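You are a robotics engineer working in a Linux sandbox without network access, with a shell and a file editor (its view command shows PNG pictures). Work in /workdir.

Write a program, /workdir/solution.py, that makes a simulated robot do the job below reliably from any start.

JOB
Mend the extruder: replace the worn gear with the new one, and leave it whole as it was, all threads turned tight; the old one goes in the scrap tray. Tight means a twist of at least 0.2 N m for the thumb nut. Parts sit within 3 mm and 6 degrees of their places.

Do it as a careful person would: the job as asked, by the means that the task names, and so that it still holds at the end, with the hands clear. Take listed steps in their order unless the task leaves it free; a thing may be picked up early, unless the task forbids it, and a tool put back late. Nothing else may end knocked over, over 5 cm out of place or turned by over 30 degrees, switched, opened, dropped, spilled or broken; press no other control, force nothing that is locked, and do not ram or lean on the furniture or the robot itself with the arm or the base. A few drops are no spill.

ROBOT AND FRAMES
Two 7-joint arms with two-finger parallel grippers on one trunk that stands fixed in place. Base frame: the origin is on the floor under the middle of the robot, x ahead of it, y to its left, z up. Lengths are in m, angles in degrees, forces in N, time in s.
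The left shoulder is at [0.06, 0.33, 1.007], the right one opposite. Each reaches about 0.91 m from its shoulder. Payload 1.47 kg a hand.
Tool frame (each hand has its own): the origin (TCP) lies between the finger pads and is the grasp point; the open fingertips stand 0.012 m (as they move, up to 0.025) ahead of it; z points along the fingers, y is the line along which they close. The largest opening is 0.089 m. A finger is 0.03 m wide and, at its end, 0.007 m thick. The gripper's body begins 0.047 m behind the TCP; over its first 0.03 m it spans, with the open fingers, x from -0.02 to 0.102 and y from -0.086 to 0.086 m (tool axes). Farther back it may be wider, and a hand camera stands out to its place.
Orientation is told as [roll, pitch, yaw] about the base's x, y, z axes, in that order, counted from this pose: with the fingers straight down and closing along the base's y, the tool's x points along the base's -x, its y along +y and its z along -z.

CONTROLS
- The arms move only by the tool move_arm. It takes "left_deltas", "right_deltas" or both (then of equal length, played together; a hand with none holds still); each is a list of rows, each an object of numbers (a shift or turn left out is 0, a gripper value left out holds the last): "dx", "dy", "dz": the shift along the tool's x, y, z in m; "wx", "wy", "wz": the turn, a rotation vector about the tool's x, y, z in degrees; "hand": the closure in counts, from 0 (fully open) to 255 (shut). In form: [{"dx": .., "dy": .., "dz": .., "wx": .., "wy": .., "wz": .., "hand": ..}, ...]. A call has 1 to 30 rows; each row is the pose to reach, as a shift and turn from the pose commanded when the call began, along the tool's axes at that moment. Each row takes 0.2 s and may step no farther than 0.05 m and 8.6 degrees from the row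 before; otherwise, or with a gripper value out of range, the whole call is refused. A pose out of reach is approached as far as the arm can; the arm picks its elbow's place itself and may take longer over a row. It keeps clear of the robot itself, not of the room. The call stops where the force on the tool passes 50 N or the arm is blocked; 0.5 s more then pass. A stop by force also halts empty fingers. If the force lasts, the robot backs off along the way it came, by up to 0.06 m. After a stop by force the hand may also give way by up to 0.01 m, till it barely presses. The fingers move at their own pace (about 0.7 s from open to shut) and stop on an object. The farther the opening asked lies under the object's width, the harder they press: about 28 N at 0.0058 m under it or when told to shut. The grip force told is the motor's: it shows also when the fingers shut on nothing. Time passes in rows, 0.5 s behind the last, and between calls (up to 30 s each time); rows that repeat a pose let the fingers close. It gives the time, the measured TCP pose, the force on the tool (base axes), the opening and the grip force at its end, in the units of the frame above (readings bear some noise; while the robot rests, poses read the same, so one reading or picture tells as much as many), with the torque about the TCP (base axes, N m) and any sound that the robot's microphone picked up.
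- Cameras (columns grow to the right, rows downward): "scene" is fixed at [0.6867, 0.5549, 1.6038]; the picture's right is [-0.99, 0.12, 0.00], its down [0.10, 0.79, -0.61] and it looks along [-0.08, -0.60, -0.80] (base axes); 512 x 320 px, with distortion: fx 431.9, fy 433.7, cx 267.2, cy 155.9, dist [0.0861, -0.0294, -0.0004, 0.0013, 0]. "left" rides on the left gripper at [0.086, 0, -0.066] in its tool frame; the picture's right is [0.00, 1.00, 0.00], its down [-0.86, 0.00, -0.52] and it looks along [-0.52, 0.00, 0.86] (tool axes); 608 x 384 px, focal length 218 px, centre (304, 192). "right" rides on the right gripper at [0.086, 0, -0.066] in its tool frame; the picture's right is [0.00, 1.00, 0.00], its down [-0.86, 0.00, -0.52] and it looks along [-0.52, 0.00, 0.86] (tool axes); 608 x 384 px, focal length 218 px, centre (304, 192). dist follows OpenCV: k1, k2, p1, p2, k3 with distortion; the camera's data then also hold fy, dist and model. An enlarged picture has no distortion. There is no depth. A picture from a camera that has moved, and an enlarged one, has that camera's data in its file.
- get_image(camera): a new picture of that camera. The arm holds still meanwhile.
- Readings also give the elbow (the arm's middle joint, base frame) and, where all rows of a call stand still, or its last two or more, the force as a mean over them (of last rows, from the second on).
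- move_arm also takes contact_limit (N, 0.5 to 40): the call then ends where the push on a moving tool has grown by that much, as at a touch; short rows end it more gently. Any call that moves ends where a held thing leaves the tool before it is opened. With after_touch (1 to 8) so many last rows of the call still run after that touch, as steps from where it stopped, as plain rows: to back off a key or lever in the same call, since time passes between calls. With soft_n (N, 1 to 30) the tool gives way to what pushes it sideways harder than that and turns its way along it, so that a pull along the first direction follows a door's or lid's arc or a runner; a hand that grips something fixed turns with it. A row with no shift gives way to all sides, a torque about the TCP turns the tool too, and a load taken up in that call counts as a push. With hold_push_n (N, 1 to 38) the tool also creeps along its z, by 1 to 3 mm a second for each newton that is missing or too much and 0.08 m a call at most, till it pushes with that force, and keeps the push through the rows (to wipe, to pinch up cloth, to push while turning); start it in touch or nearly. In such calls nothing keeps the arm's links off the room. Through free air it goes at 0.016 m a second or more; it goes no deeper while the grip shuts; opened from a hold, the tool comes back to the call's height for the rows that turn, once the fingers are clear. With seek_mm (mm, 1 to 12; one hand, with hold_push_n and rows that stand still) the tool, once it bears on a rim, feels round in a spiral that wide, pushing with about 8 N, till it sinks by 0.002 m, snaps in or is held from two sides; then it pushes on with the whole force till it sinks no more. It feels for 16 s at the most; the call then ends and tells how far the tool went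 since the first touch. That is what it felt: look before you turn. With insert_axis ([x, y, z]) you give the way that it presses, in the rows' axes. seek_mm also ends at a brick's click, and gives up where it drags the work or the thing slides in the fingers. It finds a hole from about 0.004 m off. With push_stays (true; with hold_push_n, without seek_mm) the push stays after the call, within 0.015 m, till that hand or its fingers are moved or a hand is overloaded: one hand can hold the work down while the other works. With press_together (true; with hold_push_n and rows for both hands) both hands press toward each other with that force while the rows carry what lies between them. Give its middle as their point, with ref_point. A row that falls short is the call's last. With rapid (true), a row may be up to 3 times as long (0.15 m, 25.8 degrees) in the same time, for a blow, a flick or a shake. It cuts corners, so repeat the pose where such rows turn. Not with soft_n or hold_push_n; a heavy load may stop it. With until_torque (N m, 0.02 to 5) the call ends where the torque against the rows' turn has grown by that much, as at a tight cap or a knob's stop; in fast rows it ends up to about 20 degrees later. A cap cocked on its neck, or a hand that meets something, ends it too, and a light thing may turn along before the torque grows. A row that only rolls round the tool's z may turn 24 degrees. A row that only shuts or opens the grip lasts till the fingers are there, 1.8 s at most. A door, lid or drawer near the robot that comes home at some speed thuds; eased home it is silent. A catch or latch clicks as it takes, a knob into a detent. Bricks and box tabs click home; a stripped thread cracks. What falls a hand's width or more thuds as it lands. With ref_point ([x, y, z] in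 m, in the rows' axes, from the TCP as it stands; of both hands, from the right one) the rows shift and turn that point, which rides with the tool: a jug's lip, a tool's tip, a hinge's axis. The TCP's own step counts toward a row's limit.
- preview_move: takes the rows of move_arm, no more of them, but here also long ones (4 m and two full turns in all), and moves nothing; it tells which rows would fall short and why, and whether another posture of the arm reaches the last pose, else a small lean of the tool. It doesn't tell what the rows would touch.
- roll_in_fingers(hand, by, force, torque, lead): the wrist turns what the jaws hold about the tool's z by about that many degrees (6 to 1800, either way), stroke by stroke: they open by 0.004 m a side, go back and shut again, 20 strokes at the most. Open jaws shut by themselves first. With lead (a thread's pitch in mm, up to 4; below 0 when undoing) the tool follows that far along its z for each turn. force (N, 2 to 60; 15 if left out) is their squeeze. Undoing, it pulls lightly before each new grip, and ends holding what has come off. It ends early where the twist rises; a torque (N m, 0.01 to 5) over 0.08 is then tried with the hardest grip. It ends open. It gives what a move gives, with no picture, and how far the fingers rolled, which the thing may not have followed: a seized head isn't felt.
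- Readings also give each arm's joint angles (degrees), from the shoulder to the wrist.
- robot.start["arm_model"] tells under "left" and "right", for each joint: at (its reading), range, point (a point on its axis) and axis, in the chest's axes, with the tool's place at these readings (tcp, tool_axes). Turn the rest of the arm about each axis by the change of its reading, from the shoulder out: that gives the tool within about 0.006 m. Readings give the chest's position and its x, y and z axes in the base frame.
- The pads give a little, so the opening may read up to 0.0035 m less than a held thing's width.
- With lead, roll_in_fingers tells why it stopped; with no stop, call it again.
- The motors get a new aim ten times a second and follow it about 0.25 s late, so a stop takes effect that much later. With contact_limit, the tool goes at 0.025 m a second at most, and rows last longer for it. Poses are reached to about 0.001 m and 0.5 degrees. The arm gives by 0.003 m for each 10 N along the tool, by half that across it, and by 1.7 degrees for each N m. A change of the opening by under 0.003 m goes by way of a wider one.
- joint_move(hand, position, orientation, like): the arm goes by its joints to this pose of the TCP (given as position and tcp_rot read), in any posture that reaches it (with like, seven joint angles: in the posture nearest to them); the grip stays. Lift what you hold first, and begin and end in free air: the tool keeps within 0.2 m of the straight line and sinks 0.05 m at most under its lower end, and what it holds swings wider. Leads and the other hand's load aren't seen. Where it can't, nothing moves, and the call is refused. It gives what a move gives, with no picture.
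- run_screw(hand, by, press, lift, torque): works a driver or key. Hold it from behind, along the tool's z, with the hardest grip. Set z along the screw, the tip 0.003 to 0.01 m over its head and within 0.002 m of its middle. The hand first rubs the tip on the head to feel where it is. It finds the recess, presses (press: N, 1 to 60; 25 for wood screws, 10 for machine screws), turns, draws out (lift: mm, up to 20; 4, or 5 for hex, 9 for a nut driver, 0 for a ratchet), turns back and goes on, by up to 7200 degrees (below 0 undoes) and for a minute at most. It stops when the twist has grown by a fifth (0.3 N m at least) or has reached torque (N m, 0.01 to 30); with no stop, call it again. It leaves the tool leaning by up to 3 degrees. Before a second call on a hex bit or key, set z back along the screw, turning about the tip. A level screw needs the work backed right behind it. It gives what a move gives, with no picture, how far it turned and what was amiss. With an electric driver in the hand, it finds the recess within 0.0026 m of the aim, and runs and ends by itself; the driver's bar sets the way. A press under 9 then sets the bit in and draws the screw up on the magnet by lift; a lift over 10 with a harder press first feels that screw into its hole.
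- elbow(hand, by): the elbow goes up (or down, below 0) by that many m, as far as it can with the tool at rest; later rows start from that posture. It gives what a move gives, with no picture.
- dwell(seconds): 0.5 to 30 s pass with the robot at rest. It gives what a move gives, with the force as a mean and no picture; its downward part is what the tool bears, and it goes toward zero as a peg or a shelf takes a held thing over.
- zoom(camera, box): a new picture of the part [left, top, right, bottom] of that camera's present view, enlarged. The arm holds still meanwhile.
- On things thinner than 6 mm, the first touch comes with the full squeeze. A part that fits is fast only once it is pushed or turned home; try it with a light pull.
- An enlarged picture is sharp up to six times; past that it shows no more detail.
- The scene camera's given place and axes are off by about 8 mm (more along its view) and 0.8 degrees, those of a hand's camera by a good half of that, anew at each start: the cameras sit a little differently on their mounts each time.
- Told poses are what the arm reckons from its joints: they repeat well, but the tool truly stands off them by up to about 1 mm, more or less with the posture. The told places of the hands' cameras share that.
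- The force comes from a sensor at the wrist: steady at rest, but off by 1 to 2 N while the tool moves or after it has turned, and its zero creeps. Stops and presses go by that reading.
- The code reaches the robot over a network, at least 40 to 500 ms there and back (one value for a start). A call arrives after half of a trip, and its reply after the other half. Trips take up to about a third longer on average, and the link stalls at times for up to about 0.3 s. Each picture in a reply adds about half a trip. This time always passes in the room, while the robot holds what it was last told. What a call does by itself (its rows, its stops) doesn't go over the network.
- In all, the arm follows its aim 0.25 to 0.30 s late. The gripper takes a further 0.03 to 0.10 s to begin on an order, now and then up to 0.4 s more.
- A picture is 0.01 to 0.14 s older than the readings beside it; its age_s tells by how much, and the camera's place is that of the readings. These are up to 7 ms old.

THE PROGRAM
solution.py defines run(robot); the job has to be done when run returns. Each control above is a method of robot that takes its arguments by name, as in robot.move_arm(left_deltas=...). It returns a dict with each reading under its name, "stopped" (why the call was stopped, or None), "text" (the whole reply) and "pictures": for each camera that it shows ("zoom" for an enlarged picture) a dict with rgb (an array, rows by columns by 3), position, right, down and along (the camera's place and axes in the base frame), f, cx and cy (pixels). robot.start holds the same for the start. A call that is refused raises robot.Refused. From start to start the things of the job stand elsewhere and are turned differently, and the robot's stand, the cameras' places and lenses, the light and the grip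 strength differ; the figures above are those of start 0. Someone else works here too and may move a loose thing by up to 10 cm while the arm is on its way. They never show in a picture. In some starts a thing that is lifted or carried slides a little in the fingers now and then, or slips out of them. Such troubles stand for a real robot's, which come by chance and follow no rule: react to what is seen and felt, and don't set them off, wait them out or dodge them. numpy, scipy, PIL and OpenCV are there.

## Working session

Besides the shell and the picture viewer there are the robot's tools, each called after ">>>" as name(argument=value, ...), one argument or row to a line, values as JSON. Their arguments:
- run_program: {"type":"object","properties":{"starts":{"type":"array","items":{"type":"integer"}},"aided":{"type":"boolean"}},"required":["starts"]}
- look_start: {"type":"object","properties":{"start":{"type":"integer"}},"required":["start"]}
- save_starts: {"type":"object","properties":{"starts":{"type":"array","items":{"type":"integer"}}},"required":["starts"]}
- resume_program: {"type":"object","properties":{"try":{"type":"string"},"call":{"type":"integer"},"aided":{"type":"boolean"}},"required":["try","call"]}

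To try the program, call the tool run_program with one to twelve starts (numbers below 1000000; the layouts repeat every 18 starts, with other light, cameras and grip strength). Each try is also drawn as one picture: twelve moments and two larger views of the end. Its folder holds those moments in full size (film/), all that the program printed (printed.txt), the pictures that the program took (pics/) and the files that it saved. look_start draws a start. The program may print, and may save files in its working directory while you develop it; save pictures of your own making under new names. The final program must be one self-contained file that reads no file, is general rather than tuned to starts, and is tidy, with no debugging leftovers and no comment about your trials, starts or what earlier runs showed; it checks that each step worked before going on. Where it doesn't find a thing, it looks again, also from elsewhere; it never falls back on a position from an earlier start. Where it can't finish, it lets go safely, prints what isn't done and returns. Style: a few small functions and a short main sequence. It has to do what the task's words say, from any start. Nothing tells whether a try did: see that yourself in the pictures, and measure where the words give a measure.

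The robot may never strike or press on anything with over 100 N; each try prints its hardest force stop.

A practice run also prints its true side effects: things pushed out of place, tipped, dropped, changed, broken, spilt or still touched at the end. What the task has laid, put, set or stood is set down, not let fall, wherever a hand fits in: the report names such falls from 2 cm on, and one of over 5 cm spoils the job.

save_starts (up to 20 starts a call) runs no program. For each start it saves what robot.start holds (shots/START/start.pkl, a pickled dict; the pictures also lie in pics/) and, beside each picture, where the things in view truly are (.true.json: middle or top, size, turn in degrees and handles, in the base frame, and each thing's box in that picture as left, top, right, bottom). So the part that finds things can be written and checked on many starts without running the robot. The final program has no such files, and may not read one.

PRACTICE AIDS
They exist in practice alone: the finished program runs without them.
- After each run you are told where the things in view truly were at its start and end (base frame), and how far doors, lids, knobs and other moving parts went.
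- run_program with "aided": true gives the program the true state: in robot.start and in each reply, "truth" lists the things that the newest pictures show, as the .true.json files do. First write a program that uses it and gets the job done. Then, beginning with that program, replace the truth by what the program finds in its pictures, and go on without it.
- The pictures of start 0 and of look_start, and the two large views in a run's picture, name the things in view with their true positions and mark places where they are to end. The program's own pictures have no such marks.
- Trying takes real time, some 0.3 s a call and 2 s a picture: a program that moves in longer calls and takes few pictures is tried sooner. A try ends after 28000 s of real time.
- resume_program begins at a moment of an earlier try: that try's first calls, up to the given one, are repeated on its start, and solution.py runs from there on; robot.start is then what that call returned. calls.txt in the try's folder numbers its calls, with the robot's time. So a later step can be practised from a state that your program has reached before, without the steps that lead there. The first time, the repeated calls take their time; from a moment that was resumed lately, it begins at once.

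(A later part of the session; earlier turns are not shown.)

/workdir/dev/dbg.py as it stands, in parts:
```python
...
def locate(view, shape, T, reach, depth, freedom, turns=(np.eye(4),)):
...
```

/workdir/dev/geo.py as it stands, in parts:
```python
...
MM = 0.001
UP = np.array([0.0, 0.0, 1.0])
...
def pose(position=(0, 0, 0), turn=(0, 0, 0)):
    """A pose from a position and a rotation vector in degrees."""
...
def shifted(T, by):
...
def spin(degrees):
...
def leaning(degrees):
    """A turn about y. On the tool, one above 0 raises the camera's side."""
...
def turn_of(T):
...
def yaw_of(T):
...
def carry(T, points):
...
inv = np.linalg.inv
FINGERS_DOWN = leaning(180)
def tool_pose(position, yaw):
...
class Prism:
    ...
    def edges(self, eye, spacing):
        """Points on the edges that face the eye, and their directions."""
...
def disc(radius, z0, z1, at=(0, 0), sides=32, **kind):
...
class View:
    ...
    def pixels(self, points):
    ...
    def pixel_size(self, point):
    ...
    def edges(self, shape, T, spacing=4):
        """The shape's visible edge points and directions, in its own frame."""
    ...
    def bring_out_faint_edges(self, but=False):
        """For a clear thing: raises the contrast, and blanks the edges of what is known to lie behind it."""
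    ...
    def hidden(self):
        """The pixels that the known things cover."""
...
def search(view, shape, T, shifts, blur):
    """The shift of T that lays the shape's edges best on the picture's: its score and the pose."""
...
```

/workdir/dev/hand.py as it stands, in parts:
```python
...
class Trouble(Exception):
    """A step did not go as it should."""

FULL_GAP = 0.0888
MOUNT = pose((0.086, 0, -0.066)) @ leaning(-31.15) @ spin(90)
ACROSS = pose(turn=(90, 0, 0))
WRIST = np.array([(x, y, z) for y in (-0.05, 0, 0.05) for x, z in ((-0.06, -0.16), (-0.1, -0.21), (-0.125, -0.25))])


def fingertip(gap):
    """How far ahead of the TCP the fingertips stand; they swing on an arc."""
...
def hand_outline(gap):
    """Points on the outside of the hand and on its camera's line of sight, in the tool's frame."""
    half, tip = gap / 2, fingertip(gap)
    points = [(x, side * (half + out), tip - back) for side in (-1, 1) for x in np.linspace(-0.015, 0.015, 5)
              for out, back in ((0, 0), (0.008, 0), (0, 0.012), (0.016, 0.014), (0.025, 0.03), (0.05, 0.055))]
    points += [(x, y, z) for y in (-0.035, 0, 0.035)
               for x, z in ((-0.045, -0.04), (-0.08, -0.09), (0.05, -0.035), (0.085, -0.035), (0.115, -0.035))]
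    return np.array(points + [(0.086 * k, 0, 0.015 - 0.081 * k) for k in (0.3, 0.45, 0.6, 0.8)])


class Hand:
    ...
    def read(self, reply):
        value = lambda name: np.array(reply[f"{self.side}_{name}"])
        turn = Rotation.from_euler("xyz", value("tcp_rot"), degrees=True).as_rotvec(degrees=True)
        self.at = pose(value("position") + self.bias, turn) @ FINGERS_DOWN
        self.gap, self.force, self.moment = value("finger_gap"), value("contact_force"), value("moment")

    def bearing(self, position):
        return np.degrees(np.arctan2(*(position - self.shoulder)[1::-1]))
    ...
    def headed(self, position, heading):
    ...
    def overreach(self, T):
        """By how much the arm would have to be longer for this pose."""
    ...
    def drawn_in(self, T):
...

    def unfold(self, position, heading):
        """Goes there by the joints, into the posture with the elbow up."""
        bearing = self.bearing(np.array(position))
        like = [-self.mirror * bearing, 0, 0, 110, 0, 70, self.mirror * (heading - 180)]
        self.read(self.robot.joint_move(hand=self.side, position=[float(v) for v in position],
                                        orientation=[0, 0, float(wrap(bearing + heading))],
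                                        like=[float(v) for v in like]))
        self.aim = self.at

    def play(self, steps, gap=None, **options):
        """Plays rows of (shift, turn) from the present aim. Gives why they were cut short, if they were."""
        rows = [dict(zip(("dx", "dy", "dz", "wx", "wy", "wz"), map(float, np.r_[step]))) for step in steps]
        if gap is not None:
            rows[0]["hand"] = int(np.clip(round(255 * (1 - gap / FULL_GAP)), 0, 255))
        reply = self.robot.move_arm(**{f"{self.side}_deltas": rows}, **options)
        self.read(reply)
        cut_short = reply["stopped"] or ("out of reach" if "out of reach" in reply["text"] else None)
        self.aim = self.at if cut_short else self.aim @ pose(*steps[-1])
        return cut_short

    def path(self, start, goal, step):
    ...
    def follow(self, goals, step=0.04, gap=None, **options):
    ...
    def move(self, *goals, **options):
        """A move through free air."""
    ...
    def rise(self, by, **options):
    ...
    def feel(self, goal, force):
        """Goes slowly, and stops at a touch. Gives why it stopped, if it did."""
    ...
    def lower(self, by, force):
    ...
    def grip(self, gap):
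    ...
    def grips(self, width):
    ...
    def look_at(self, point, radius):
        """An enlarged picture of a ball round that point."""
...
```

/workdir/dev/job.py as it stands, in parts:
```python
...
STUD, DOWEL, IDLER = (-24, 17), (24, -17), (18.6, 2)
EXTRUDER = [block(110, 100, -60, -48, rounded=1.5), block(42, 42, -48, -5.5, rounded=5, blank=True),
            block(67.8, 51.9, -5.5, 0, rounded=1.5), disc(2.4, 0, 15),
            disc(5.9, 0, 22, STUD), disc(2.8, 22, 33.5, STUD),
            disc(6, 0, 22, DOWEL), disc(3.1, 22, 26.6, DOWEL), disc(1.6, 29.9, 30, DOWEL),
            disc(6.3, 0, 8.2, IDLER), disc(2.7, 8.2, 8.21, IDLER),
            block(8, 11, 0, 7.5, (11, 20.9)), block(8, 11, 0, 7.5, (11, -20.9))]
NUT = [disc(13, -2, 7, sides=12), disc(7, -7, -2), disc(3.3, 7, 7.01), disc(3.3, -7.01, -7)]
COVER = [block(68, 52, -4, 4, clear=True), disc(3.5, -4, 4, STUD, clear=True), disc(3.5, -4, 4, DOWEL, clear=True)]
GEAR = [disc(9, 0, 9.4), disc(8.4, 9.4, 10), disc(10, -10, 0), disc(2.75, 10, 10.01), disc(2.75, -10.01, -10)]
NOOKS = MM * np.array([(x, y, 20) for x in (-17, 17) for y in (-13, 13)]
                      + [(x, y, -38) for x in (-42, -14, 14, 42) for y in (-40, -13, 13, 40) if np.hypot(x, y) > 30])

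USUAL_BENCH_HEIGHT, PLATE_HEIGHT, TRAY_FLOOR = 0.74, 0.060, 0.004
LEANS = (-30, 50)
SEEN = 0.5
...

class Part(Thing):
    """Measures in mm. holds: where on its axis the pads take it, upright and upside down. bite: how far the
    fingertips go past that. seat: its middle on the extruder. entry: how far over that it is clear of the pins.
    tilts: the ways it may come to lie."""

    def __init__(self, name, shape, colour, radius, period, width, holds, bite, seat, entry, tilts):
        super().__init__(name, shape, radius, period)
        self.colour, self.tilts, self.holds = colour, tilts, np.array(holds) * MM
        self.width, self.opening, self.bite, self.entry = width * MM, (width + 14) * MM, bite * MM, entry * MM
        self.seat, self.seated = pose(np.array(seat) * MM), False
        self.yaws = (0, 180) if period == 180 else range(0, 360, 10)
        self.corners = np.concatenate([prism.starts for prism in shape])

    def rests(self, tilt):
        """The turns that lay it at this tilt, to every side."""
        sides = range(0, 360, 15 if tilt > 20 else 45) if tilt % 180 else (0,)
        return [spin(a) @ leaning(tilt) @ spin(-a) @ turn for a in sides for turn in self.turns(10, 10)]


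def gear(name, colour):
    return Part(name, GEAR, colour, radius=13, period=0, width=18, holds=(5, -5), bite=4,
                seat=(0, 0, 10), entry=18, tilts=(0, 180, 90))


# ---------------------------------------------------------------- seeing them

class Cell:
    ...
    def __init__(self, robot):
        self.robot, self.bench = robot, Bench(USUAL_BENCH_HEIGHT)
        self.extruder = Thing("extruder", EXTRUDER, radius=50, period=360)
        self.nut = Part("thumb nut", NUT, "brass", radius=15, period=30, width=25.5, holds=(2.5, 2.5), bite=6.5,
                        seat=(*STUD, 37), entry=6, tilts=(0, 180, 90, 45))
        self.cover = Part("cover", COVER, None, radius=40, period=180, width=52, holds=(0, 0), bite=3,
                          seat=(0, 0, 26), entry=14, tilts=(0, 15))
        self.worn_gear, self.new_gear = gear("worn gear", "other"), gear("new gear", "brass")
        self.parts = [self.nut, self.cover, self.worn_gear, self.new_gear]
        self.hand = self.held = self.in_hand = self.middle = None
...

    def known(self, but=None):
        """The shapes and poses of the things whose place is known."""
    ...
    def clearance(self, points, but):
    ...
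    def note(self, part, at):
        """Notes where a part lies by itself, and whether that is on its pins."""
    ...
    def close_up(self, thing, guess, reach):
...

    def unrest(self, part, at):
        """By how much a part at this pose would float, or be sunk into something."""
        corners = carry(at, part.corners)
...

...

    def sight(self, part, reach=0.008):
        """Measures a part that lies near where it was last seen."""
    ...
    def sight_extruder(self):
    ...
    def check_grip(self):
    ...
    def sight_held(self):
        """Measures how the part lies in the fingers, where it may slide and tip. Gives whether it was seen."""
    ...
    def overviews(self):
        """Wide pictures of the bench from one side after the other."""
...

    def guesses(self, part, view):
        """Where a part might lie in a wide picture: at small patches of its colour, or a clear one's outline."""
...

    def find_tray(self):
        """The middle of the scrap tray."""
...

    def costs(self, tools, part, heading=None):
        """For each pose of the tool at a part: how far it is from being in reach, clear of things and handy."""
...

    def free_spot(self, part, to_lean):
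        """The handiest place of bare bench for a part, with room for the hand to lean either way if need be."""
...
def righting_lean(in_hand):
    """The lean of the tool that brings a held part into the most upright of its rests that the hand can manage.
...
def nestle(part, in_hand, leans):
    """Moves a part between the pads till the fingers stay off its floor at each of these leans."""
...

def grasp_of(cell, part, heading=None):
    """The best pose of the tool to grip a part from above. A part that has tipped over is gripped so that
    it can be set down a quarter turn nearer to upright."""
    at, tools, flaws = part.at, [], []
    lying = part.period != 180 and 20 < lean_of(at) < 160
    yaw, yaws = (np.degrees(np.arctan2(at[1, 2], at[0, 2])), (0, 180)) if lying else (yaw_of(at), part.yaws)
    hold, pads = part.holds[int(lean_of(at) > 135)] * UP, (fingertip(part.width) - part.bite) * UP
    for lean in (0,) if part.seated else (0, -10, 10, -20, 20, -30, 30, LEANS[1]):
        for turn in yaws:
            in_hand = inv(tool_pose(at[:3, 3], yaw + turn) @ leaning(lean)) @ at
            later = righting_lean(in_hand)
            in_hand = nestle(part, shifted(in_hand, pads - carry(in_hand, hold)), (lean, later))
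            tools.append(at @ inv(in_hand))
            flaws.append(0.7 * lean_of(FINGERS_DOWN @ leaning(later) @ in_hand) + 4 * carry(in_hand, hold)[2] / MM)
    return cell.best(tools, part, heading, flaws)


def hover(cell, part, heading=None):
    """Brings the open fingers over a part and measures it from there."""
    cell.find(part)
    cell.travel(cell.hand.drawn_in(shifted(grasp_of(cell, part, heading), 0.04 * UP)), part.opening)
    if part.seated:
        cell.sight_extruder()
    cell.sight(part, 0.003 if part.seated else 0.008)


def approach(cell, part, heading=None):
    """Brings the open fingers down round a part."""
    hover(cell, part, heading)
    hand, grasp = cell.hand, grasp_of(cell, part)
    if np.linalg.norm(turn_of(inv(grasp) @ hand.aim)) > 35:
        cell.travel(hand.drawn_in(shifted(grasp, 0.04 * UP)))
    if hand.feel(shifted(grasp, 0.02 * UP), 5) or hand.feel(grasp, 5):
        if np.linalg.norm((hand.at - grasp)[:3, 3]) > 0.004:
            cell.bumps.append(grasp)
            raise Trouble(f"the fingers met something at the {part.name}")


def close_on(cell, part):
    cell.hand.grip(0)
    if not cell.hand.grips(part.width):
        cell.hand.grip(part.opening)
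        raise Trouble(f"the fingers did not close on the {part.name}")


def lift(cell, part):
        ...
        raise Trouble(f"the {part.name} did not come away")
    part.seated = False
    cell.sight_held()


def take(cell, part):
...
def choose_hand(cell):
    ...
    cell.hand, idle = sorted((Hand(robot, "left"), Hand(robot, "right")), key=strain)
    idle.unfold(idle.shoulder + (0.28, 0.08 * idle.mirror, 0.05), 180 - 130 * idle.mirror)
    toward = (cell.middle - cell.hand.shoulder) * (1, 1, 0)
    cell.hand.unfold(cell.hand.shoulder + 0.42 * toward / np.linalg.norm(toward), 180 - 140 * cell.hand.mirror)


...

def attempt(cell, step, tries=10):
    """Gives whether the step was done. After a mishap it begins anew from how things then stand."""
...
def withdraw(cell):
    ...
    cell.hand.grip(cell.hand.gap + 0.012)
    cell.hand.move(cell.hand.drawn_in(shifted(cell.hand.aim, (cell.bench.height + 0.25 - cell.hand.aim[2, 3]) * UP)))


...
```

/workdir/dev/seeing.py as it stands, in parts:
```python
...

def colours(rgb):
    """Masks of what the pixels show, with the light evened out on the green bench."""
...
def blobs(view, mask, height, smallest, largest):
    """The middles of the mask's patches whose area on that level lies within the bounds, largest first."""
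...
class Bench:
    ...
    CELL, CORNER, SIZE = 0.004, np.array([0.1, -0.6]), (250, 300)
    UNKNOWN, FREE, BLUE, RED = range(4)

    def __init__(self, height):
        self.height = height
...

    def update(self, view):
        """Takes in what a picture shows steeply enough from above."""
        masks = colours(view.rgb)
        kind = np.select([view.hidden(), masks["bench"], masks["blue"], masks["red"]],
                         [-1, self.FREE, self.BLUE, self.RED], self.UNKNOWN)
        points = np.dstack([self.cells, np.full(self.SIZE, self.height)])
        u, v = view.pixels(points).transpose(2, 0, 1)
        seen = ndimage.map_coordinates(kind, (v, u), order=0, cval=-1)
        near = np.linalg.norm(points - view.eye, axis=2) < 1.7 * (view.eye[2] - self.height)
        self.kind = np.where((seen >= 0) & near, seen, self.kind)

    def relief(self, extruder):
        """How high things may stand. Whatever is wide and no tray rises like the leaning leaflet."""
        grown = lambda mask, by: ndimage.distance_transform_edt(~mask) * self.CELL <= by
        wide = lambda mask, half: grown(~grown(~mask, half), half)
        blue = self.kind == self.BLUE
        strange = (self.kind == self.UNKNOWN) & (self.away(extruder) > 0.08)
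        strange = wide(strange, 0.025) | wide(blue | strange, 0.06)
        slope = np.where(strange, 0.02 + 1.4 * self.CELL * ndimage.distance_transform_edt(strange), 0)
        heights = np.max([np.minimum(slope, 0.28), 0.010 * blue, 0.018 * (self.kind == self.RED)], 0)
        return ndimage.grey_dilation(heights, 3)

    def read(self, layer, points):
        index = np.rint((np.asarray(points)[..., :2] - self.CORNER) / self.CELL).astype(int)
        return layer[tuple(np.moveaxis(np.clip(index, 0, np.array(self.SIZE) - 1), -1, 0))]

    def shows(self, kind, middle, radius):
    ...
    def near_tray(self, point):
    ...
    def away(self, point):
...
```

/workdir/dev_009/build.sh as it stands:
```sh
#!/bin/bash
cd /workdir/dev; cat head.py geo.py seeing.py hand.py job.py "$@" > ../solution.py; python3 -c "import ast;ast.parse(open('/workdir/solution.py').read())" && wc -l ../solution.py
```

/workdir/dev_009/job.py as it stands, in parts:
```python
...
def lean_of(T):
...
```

```bash
cd /workdir/dev; python3 - <<'EOF'
import re
def sub(path, old, new):
    s=open(path).read(); assert s.count(old)==1,(path,s.count(old),old[:60]); open(path,'w').write(s.replace(old,new))
def between(path, a, b, new):
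    s=open(path).read(); i=s.index(a); j=s.index(b,i); open(path,'w').write(s[:i]+new+s[j:])

# ---- hand
between('hand.py','    def unfold(self','    def play(','''    def unfold(self, goal):
        """Goes there by the joints, into the posture with the elbow up and the wrist the right way round."""
        like = [-self.mirror * self.bearing(goal[:3, 3]), 0, 0, 110, 0, 70, self.mirror * (self.heading(goal) - 180)]
        orientation = Rotation.from_matrix((goal @ FINGERS_DOWN)[:3, :3]).as_euler("xyz", degrees=True)
        self.read(self.robot.joint_move(hand=self.side, position=goal[:3, 3].tolist(),
                                        orientation=orientation.tolist(), like=[float(v) for v in like]))
        self.aim = self.at

''')
sub('hand.py','''value("moment")
''','''value("moment")
        self.wrist_flipped = abs(value("joint angles")[4]) > 90 and value("joint angles")[5] < 0
''')
sub('hand.py','''        cut_short = reply["stopped"] or ("out of reach" if "out of reach" in reply["text"] else None)''',
'''        cut_short = reply["stopped"] or (OUT_OF_REACH if OUT_OF_REACH in reply["text"] else None)''')
sub('hand.py','FULL_GAP = 0.0888\n','FULL_GAP, OUT_OF_REACH = 0.0888, "out of reach"\n')

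# ---- bench
between('seeing.py','    def update(self','    def read(self','''    def update(self, view):
        """Takes in what a picture shows steeply enough from above. A tray shows at its foot and its rim alike."""
        masks = colours(view.rgb)
        kind = np.select([view.hidden(), masks["bench"], masks["blue"], masks["red"]],
                         [-1, self.FREE, self.BLUE, self.RED], self.UNKNOWN)
        level = lambda up: np.dstack([self.cells, np.full(self.SIZE, self.height + up)])
        shown = lambda up: ndimage.map_coordinates(kind, view.pixels(level(up)).T[::-1], order=0, cval=-1).T
        seen = shown(0)
        for tray, rim in self.RIMS.items():
            seen[(seen == tray) & (shown(rim) == self.FREE)] = self.FREE
        near = np.linalg.norm(level(0) - view.eye, axis=2) < 1.7 * (view.eye[2] - self.height)
        self.kind = np.where((seen >= 0) & near, seen, self.kind)

    def relief(self, extruder):
        """How high things may stand. Whatever is wide and no tray rises like the leaning leaflet."""
        grown = lambda mask, by: ndimage.distance_transform_edt(~mask) * self.CELL <= by
        wide = lambda mask, half: grown(~grown(~mask, half), half)
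        strange = (self.kind == self.UNKNOWN) & (self.away(extruder) > 0.08)
        strange = wide(strange, 0.025) | wide((self.kind == self.BLUE) | strange, 0.06)
        heights = np.minimum(0.02 * strange + 1.4 * self.CELL * ndimage.distance_transform_edt(strange), 0.28)
        for tray, rim in self.RIMS.items():
            outside = wide(self.kind != tray, 0.02)
            heights = np.maximum(heights, ~outside * np.where(grown(outside, 0.008), rim, TRAY_FLOOR))
        return ndimage.grey_dilation(heights, 3)

''')
sub('seeing.py','''    UNKNOWN, FREE, BLUE, RED = range(4)
''','''    UNKNOWN, FREE, BLUE, RED = range(4)
    RIMS = {BLUE: 0.010, RED: 0.018}
''')
sub('seeing.py','''def colours(rgb):''','''USUAL_BENCH_HEIGHT, TRAY_FLOOR = 0.74, 0.004


def colours(rgb):''')

# ---- things
sub('job.py','''NOOKS = MM * np.array([(x, y, 20) for x in (-17, 17) for y in (-13, 13)]
                      + [(x, y, -38) for x in (-42, -14, 14, 42) for y in (-40, -13, 13, 40) if np.hypot(x, y) > 30])

USUAL_BENCH_HEIGHT, PLATE_HEIGHT, TRAY_FLOOR = 0.74, 0.060, 0.004
''','''BANDED_GEAR = GEAR + [disc(10.1, -7.6, -3.6)]

PLATE_HEIGHT = 0.060
''')
between('job.py','class Part(Thing):','# ---------------------------------------------------------------- seeing them','''class Part(Thing):
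    """Measures in mm. tints: the colours that tell it on the bench and on the extruder. holds: where on its axis
    the pads take it, upright and upside down. bite: how far the fingertips go past that. seat: its middle on the
    extruder. entry: how far over that it is clear of the pins. tilts: the ways it may lie, the likeliest first."""

    def __init__(self, name, shape, tints, radius, period, width, holds, bite, seat, entry, tilts):
        super().__init__(name, shape, radius, period)
        self.tints, self.tilts, self.holds = tints, tilts, np.array(holds) * MM
        self.width, self.opening, self.bite, self.entry = width * MM, (width + 14) * MM, bite * MM, entry * MM
        self.seat, self.seated = pose(np.array(seat) * MM), False
        self.yaws = (0, 180) if period == 180 else range(0, 360, 10)
        self.corners = np.concatenate([prism.starts for prism in shape])

    def rests(self, tilts):
        """Groups of turns that lay it at these tilts, to every side."""
        for tilt in tilts:
            for sides in np.arange(0, 360, 15 if tilt > 20 else 45).reshape(-1, 4) if tilt % 180 else [[0]]:
                yield [spin(a) @ leaning(tilt) @ spin(-a) @ turn for a in sides for turn in self.turns(10, 10)]


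def gear(name, shape, tints):
    return Part(name, shape, tints, radius=13, period=0, width=18, holds=(5, -5), bite=4,
                seat=(0, 0, 10), entry=18, tilts=[(0, 180), (95,)])


''')
between('job.py','        self.nut = Part(','        self.parts = [','''        self.nut = Part("thumb nut", NUT, ("brass", "brass"), radius=15, period=30, width=25.5, holds=(2.5, 2.5),
                        bite=6.5, seat=(*STUD, 37), entry=6, tilts=[(0, 180), (90,), (40, 140)])
        self.cover = Part("cover", COVER, None, radius=40, period=180, width=52, holds=(0, 0), bite=3,
                          seat=(0, 0, 26), entry=14, tilts=[(0,), (15,)])
        self.worn_gear = gear("worn gear", BANDED_GEAR, ("other", "blue"))
        self.new_gear = gear("new gear", GEAR, ("brass", "brass"))
''')
between('job.py','    def unrest(self','    def sight(self','''    def doubt(self, part, at, view):
        """Grows as a part at this pose would float, or be sunk into something, by more than the view can tell."""
        corners = carry(at, part.corners)
        clear, height = self.clearance(corners, part).min(), corners[:, 2].min() - self.bench.height
        floors = (0, TRAY_FLOOR) if self.bench.near_tray(at[:3, 3]) else (0,)
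        unrest = min(abs(min(clear, height - floor)) for floor in floors) / np.linalg.norm(at[:3, 3] - view.eye)
        slack = 0.03 if part is self.nut and abs(at[2, 2]) < 0.9 else 0.007
        return 0 if part is self.cover else 15 * max(0, unrest - slack)

    def recognise(self, part, guess, reach, depth):
        """The pose of a loose part near a guess, whichever way up it lies, and how well it suits the picture.
        The pose that explains the most edges wins; the way it was last seen to lie has a head start."""
        view, level = self.close_up(part, guess, reach), pose(guess[:3, 3], (0, 0, yaw_of(guess)))
        freedom, best = (2, 2, 2, 1.5, 1.5, 2 * bool(part.period)), (-np.inf, guess, 0)
        others = [p.at[:3, 3] for p in self.parts if p is not part and p.at is not None and p.tints]
        for tilts in part.tilts:
            for turns in part.rests(tilts):
                at, share = locate(view, part.shape, level, reach, depth, freedom, turns)
                length = len(view.edges(part.shape, at, 1)[0]) * view.pixel_size(at[:3, 3]) / (7 * part.width)
                doubt, as_before = self.doubt(part, at, view), part.at is not None and at[:, 2] @ guess[:, 2] > 0.9
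                merit = (share - 0.2) * length - doubt + 0.2 * as_before
                if merit > best[0] and all(np.linalg.norm(p - at[:3, 3]) > 0.012 for p in others):
                    best = (merit, at, share - doubt)
            if best[2] > 0.65:
                break
        return best[1:]

''')
between('job.py','    def guesses(self','    def find_tray(','''    def cover_guesses(self, view):
        """Where the clear cover might lie: where a wide picture shows something like its outline, or on its seat."""
        bench, masks, cover = self.bench, colours(view.rgb), self.cover
        view.bring_out_faint_edges(but=masks["red"] | masks["blue"] | masks["dark"] | view.hidden())
        view.in_the_way = []
        middle = pose(np.r_[self.middle[:2], bench.height + 0.004])
        shifts = bench.cells[(bench.relief(self.middle) < 0.04) & (bench.away(self.middle) < 0.3)] - self.middle[:2]
        found = [search(view, cover.shape[:1], middle @ turn, np.c_[shifts, 0 * shifts[:, 0]], 2.0)
                 for turn in cover.turns()]
        return [T for _, T in sorted(found, key=lambda f: -f[0])[:2]] + [self.seat(cover)]

    def guesses(self, part, wide):
        """Where a part might lie: at small patches of its tint on the bench, or on the extruder low down or on top."""
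        bench, area = self.bench, (part.width + 0.004) ** 2
        relief = bench.relief(self.middle)
        patches = blobs(wide, colours(wide.rgb)[part.tints[0]] & ~wide.hidden(), bench.height + 0.012, area / 8, 4 * area)
        yield from [pose(p) for p in patches if bench.read(relief, p) < 0.04][:6]
        close = self.hand.look_at(self.middle - 0.02 * UP, 0.08)
        close.in_the_way += [(shape, T) for shape, T in self.known() if shape not in (EXTRUDER, COVER)]
        mask = ndimage.binary_closing(colours(close.rgb)[part.tints[1]], iterations=2) & ~close.hidden()
        for height, within in ((0.085, 0.05), (0.02, 0.1)):
            patches = blobs(close, mask, bench.height + height, area / 40, 4 * area)
            yield from [pose(p) for p in patches if np.linalg.norm((p - self.middle)[:2]) < within][:3]

    def find(self, part):
        """Looks for a part that is lost."""
        if part.at is not None:
            return
        for view in self.overviews():
            for guess in self.guesses(part, view) if part.tints else self.cover_guesses(view):
                at, share = self.recognise(part, guess, 0.016, 0.02)
                if share > SEEN + 0.1:
                    return self.note(part, at)
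        raise Trouble(f"the {part.name} is nowhere to be seen")

''')
between('job.py','    def costs(self','    def free_spot(','''    def intrusion(self, points, part, margin):
        """For each set of points: how deep they lie in the bench's things, or near the known ones but this part."""
        bench = self.bench
        sunk = bench.read(bench.relief(self.middle), points) + bench.height - points[..., 2]
        near = margin - np.min([self.clearance(points + k * UP, part) for k in (0, 0.02, 0.04)], 0)
        return (np.maximum(sunk, 0) + np.maximum(near, 0)).sum(-1) / MM

    def costs(self, tools, part, heading=None, gap=None):
        """For each pose of the tool at a part: how far it is from being in reach, clear of things and handy."""
        hand, tools = self.hand, np.array(tools)
        heading, weight = (hand.heading(hand.aim), 0.01) if heading is None else (heading, 10)
        outline = hand_outline(part.opening if gap is None else gap)
        headings = np.array([hand.heading(T) for T in tools])
        leans = np.array([lean_of(T @ FINGERS_DOWN) for T in tools])
        cost = self.intrusion(np.array([carry(T, outline) for T in tools]), part, 0.005) + 0.3 * leans
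        cost += [10 * hand.overreach(T) / MM for T in tools] + weight * abs(headings - heading)
        cost += 5 * np.maximum(abs(headings - 180) - np.where(leans > 35, 45, 155), 0)
        for bump in self.bumps:
            off = inv(bump) @ tools
            alike = 1.0 * (abs(off[:, 1, 1]) > 0.9) + (off[:, 2, 2] > 0.99) + (abs(off[:, 0, 3]) < 0.005)
            cost += 20 * alike * (np.linalg.norm(off[:, :3, 3], axis=1) < 0.05)
        return cost

    def best(self, tools, part, heading=None, flaws=0, gap=None):
        return tools[int(np.argmin(self.costs(tools, part, heading, gap) + flaws))]

    def raised(self, T, height):
        return self.hand.drawn_in(shifted(T, max(0, self.bench.height + height - T[2, 3]) * UP))

    def travel(self, goal, gap=None):
        """Up, over everything, and carefully down to the goal. An arm that has got tangled is unfolded anew."""
        hand, over, step = self.hand, self.raised(goal, 0.15), 0.02 if self.held else 0.04
        cut_short = hand.aim[2, 3] < self.bench.height + 0.14 and hand.follow([self.raised(hand.aim, 0.15)], step)
        cut_short = cut_short or hand.follow([hand.drawn_in(T) for T in hand.path(hand.aim, over, step)], step, gap)
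        if cut_short == OUT_OF_REACH or not cut_short and hand.wrist_flipped:
            hand.follow([self.raised(hand.aim, 0.22)], step)
            hand.unfold(self.raised(goal, 0.22))
            cut_short = hand.follow([over], step, gap)
        cut_short = cut_short or over[2, 3] > goal[2, 3] + MM and hand.feel(goal, 8)
        self.check_grip()
        if cut_short:
            self.bumps.append(goal)
            raise Trouble(f"the hand did not get there ({cut_short})")

''')
between('job.py','def grasp_of(cell','def close_on(','''def grasp_of(cell, part, heading=None):
    """The best pose of the tool to grip a part from above, in tight places with the fingers' edges or very tips.
    A part that has tipped over is gripped so that it can be set down a quarter turn nearer to upright."""
    at, tools, flaws = part.at, [], []
    lying = part.period != 180 and 20 < lean_of(at) < 160
    yaw, yaws = (np.degrees(np.arctan2(at[1, 2], at[0, 2])), (0, 180)) if lying else (yaw_of(at), part.yaws)
    hold, pads = part.holds[int(lean_of(at) > 135)] * UP, (fingertip(part.width) - part.bite) * UP
    ways = [(0, 0, 0)] if part.seated else ([(lean, 0, 0) for lean in (0, -10, 10, -20, 20, -30, 30, LEANS[1])]
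                                            + [(0, x, z) for x in (-9, 0, 9) for z in (0, 4)]
                                            + [(lean, 0.35 * lean, 0) for lean in (-20, 20)])
    for lean, x, z in ways:
        for turn in yaws:
            in_hand = inv(tool_pose(at[:3, 3], yaw + turn) @ leaning(lean)) @ at
            later = righting_lean(in_hand)
            in_hand = shifted(in_hand, pads + MM * np.array([x, 0, z]) - carry(in_hand, hold))
            in_hand = nestle(part, in_hand, (lean, later))
            tools.append(at @ inv(in_hand))
            flaws.append(0.7 * lean_of(FINGERS_DOWN @ leaning(later) @ in_hand)
                         + 4 * carry(in_hand, hold)[2] / MM + 1.5 * abs(x))
    return cell.best(tools, part, heading, flaws)


def hover(cell, part, heading=None):
    """Brings the open fingers over a part, turned as they are to grip it, and measures it from there."""
    cell.find(part)
    grasp = grasp_of(cell, part, heading)
    for _ in range(3):
        cell.travel(cell.hand.drawn_in(shifted(grasp, 0.04 * UP)), part.opening)
        if part.seated:
            cell.sight_extruder()
        cell.sight(part, 0.003 if part.seated else 0.008)
        grasp = grasp_of(cell, part)
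        if np.linalg.norm(turn_of(inv(grasp) @ cell.hand.aim)) < 25:
            return grasp
    raise Trouble(f"the {part.name} looks different each time")


def drag_out(cell, part):
    """Draws a part into the open with the shut fingers' tips pressed on its top."""
    hand, corners = cell.hand, carry(part.at, part.corners)
    top = np.r_[part.at[:2, 3], corners[:, 2].max()]
    halo = corners + 0.5 * (corners - top) * (1, 1, 0) + 0.003 * UP
    ways = np.array([0.03 * spin(a)[:3, 0] for a in range(0, 360, 20)])
    way = ways[np.argmin(sum(cell.intrusion(halo + k * ways[:, None], part, 0) for k in (0.3, 0.6, 1, 1.5)))]
    tools = [shifted(tool_pose(top, yaw) @ leaning(lean) @ pose(-fingertip(0) * UP), 0.25 * lean * MM * UP)
             for yaw in range(0, 360, 20) for lean in (0, 20)]
    cell.travel(shifted(cell.best(tools, part, gap=0), 0.015 * UP), 0)
    if hand.lower(0.025, 3):
        hand.rise(-0.001)
        hand.follow([shifted(hand.aim, way)], step=0.003)
    hand.rise(0.03, step=0.015)
    part.at = None
    cell.bumps.clear()


def approach(cell, part, heading=None):
    """Brings the open fingers down round a part. One that they have twice failed to get round is moved first."""
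    hand, grasp = cell.hand, hover(cell, part, heading)
    if not part.seated and sum(np.linalg.norm((bump - grasp)[:2, 3]) < 0.04 for bump in cell.bumps) >= 2:
        drag_out(cell, part)
        grasp = hover(cell, part, heading)
    if hand.feel(shifted(grasp, 0.02 * UP), 5) or hand.feel(grasp, 5):
        if np.linalg.norm((hand.at - grasp)[:3, 3]) > 0.004:
            cell.bumps.append(grasp)
            raise Trouble(f"the fingers met something at the {part.name}")


''')
sub('job.py','''    if not cell.hand.grips(part.width):
        cell.hand.grip(part.opening)
''','''    if not cell.hand.grips(part.width):
        cell.hand.grip(part.opening)
        cell.bumps.append(cell.hand.aim)
''')
sub('job.py','''    part.seated = False
    cell.sight_held()
''','''    part.seated = False
    cell.bumps.clear()
    cell.sight_held()
''')
sub('job.py','''    idle.unfold(idle.shoulder + (0.28, 0.08 * idle.mirror, 0.05), 180 - 130 * idle.mirror)
    toward = (cell.middle - cell.hand.shoulder) * (1, 1, 0)
    cell.hand.unfold(cell.hand.shoulder + 0.42 * toward / np.linalg.norm(toward), 180 - 140 * cell.hand.mirror)
''','''    idle.unfold(idle.headed(idle.shoulder + (0.28, 0.08 * idle.mirror, 0.05), 180 - 130 * idle.mirror))
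    hand, toward = cell.hand, (cell.middle - cell.hand.shoulder) * (1, 1, 0)
    hand.unfold(hand.headed(hand.shoulder + 0.42 * toward / np.linalg.norm(toward), 180 - 140 * hand.mirror))
''')
sub('job.py','''    cell.hand.move(cell.hand.drawn_in(shifted(cell.hand.aim, (cell.bench.height + 0.25 - cell.hand.aim[2, 3]) * UP)))
''','''    cell.travel(cell.raised(cell.hand.aim, 0.25))
''')
sub('job.py','tries=10','tries=16')
sub('hand.py','''WRIST = np.array([(x, y, z) for y in (-0.05, 0, 0.05) for x, z in ((-0.06, -0.16), (-0.1, -0.21), (-0.125, -0.25))])
''','')
sub('hand.py','''((-0.045, -0.04), (-0.08, -0.09), (0.05, -0.035), (0.085, -0.035), (0.115, -0.035))]
''','''((-0.045, -0.04), (-0.08, -0.09), (0.05, -0.035), (0.085, -0.035), (0.115, -0.035))]
    points += [(x, y, z) for y in (-0.05, 0, 0.05) for x, z in ((-0.06, -0.16), (-0.1, -0.21), (-0.125, -0.25))]
''')
EOF
./build.sh
```

```text
1286 ../solution.py
```

```bash
cd /workdir; ls; ls dev; wc -l solution.py dev/*.py; cat dev/build.sh
```

```text
base.py
dev
dev_009
k2.py
kin.py
lg.sh
m.py
pics
runs
s1.png
s2.png
shares.py
sheet.py
shots
solution.py
start0
C1.npy
build.sh
dbg.py
ds.py
ev1.py
ev1far.py
ev2.py
ev3.py
ev4.py
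ev5.py
f.py
f010.py
geo.py
hand.py
head.py
job.py
job_010.py
seeing.py
solution_008.py
t1.py
t10.py
t2.py
t3.py
t4.py
t5.py
t6.py
t7.py
t8.py
t9.py
util.py
v1.py
v2.py
x1.py
x2.py
  1286 solution.py
    76 dev/dbg.py
    14 dev/ds.py
    31 dev/ev1.py
    31 dev/ev1far.py
    30 dev/ev2.py
    13 dev/ev3.py
    16 dev/ev4.py
     8 dev/ev5.py
    25 dev/f.py
    25 dev/f010.py
   264 dev/geo.py
   175 dev/hand.py
     5 dev/head.py
   752 dev/job.py
   699 dev/job_010.py
    90 dev/seeing.py
  1074 dev/solution_008.py
    15 dev/t1.py
    17 dev/t10.py
    25 dev/t2.py
    17 dev/t3.py
    27 dev/t4.py
    28 dev/t5.py
    17 dev/t6.py
    20 dev/t7.py
    13 dev/t8.py
    13 dev/t9.py
    52 dev/util.py
    12 dev/v1.py
     7 dev/v2.py
    11 dev/x1.py
    80 dev/x2.py
  4968 total
#!/bin/bash
cd /workdir/dev; cat head.py geo.py seeing.py hand.py job.py "$@" > ../solution.py; python3 -c "import ast;ast.parse(open('/workdir/solution.py').read())" && wc -l ../solution.py
```

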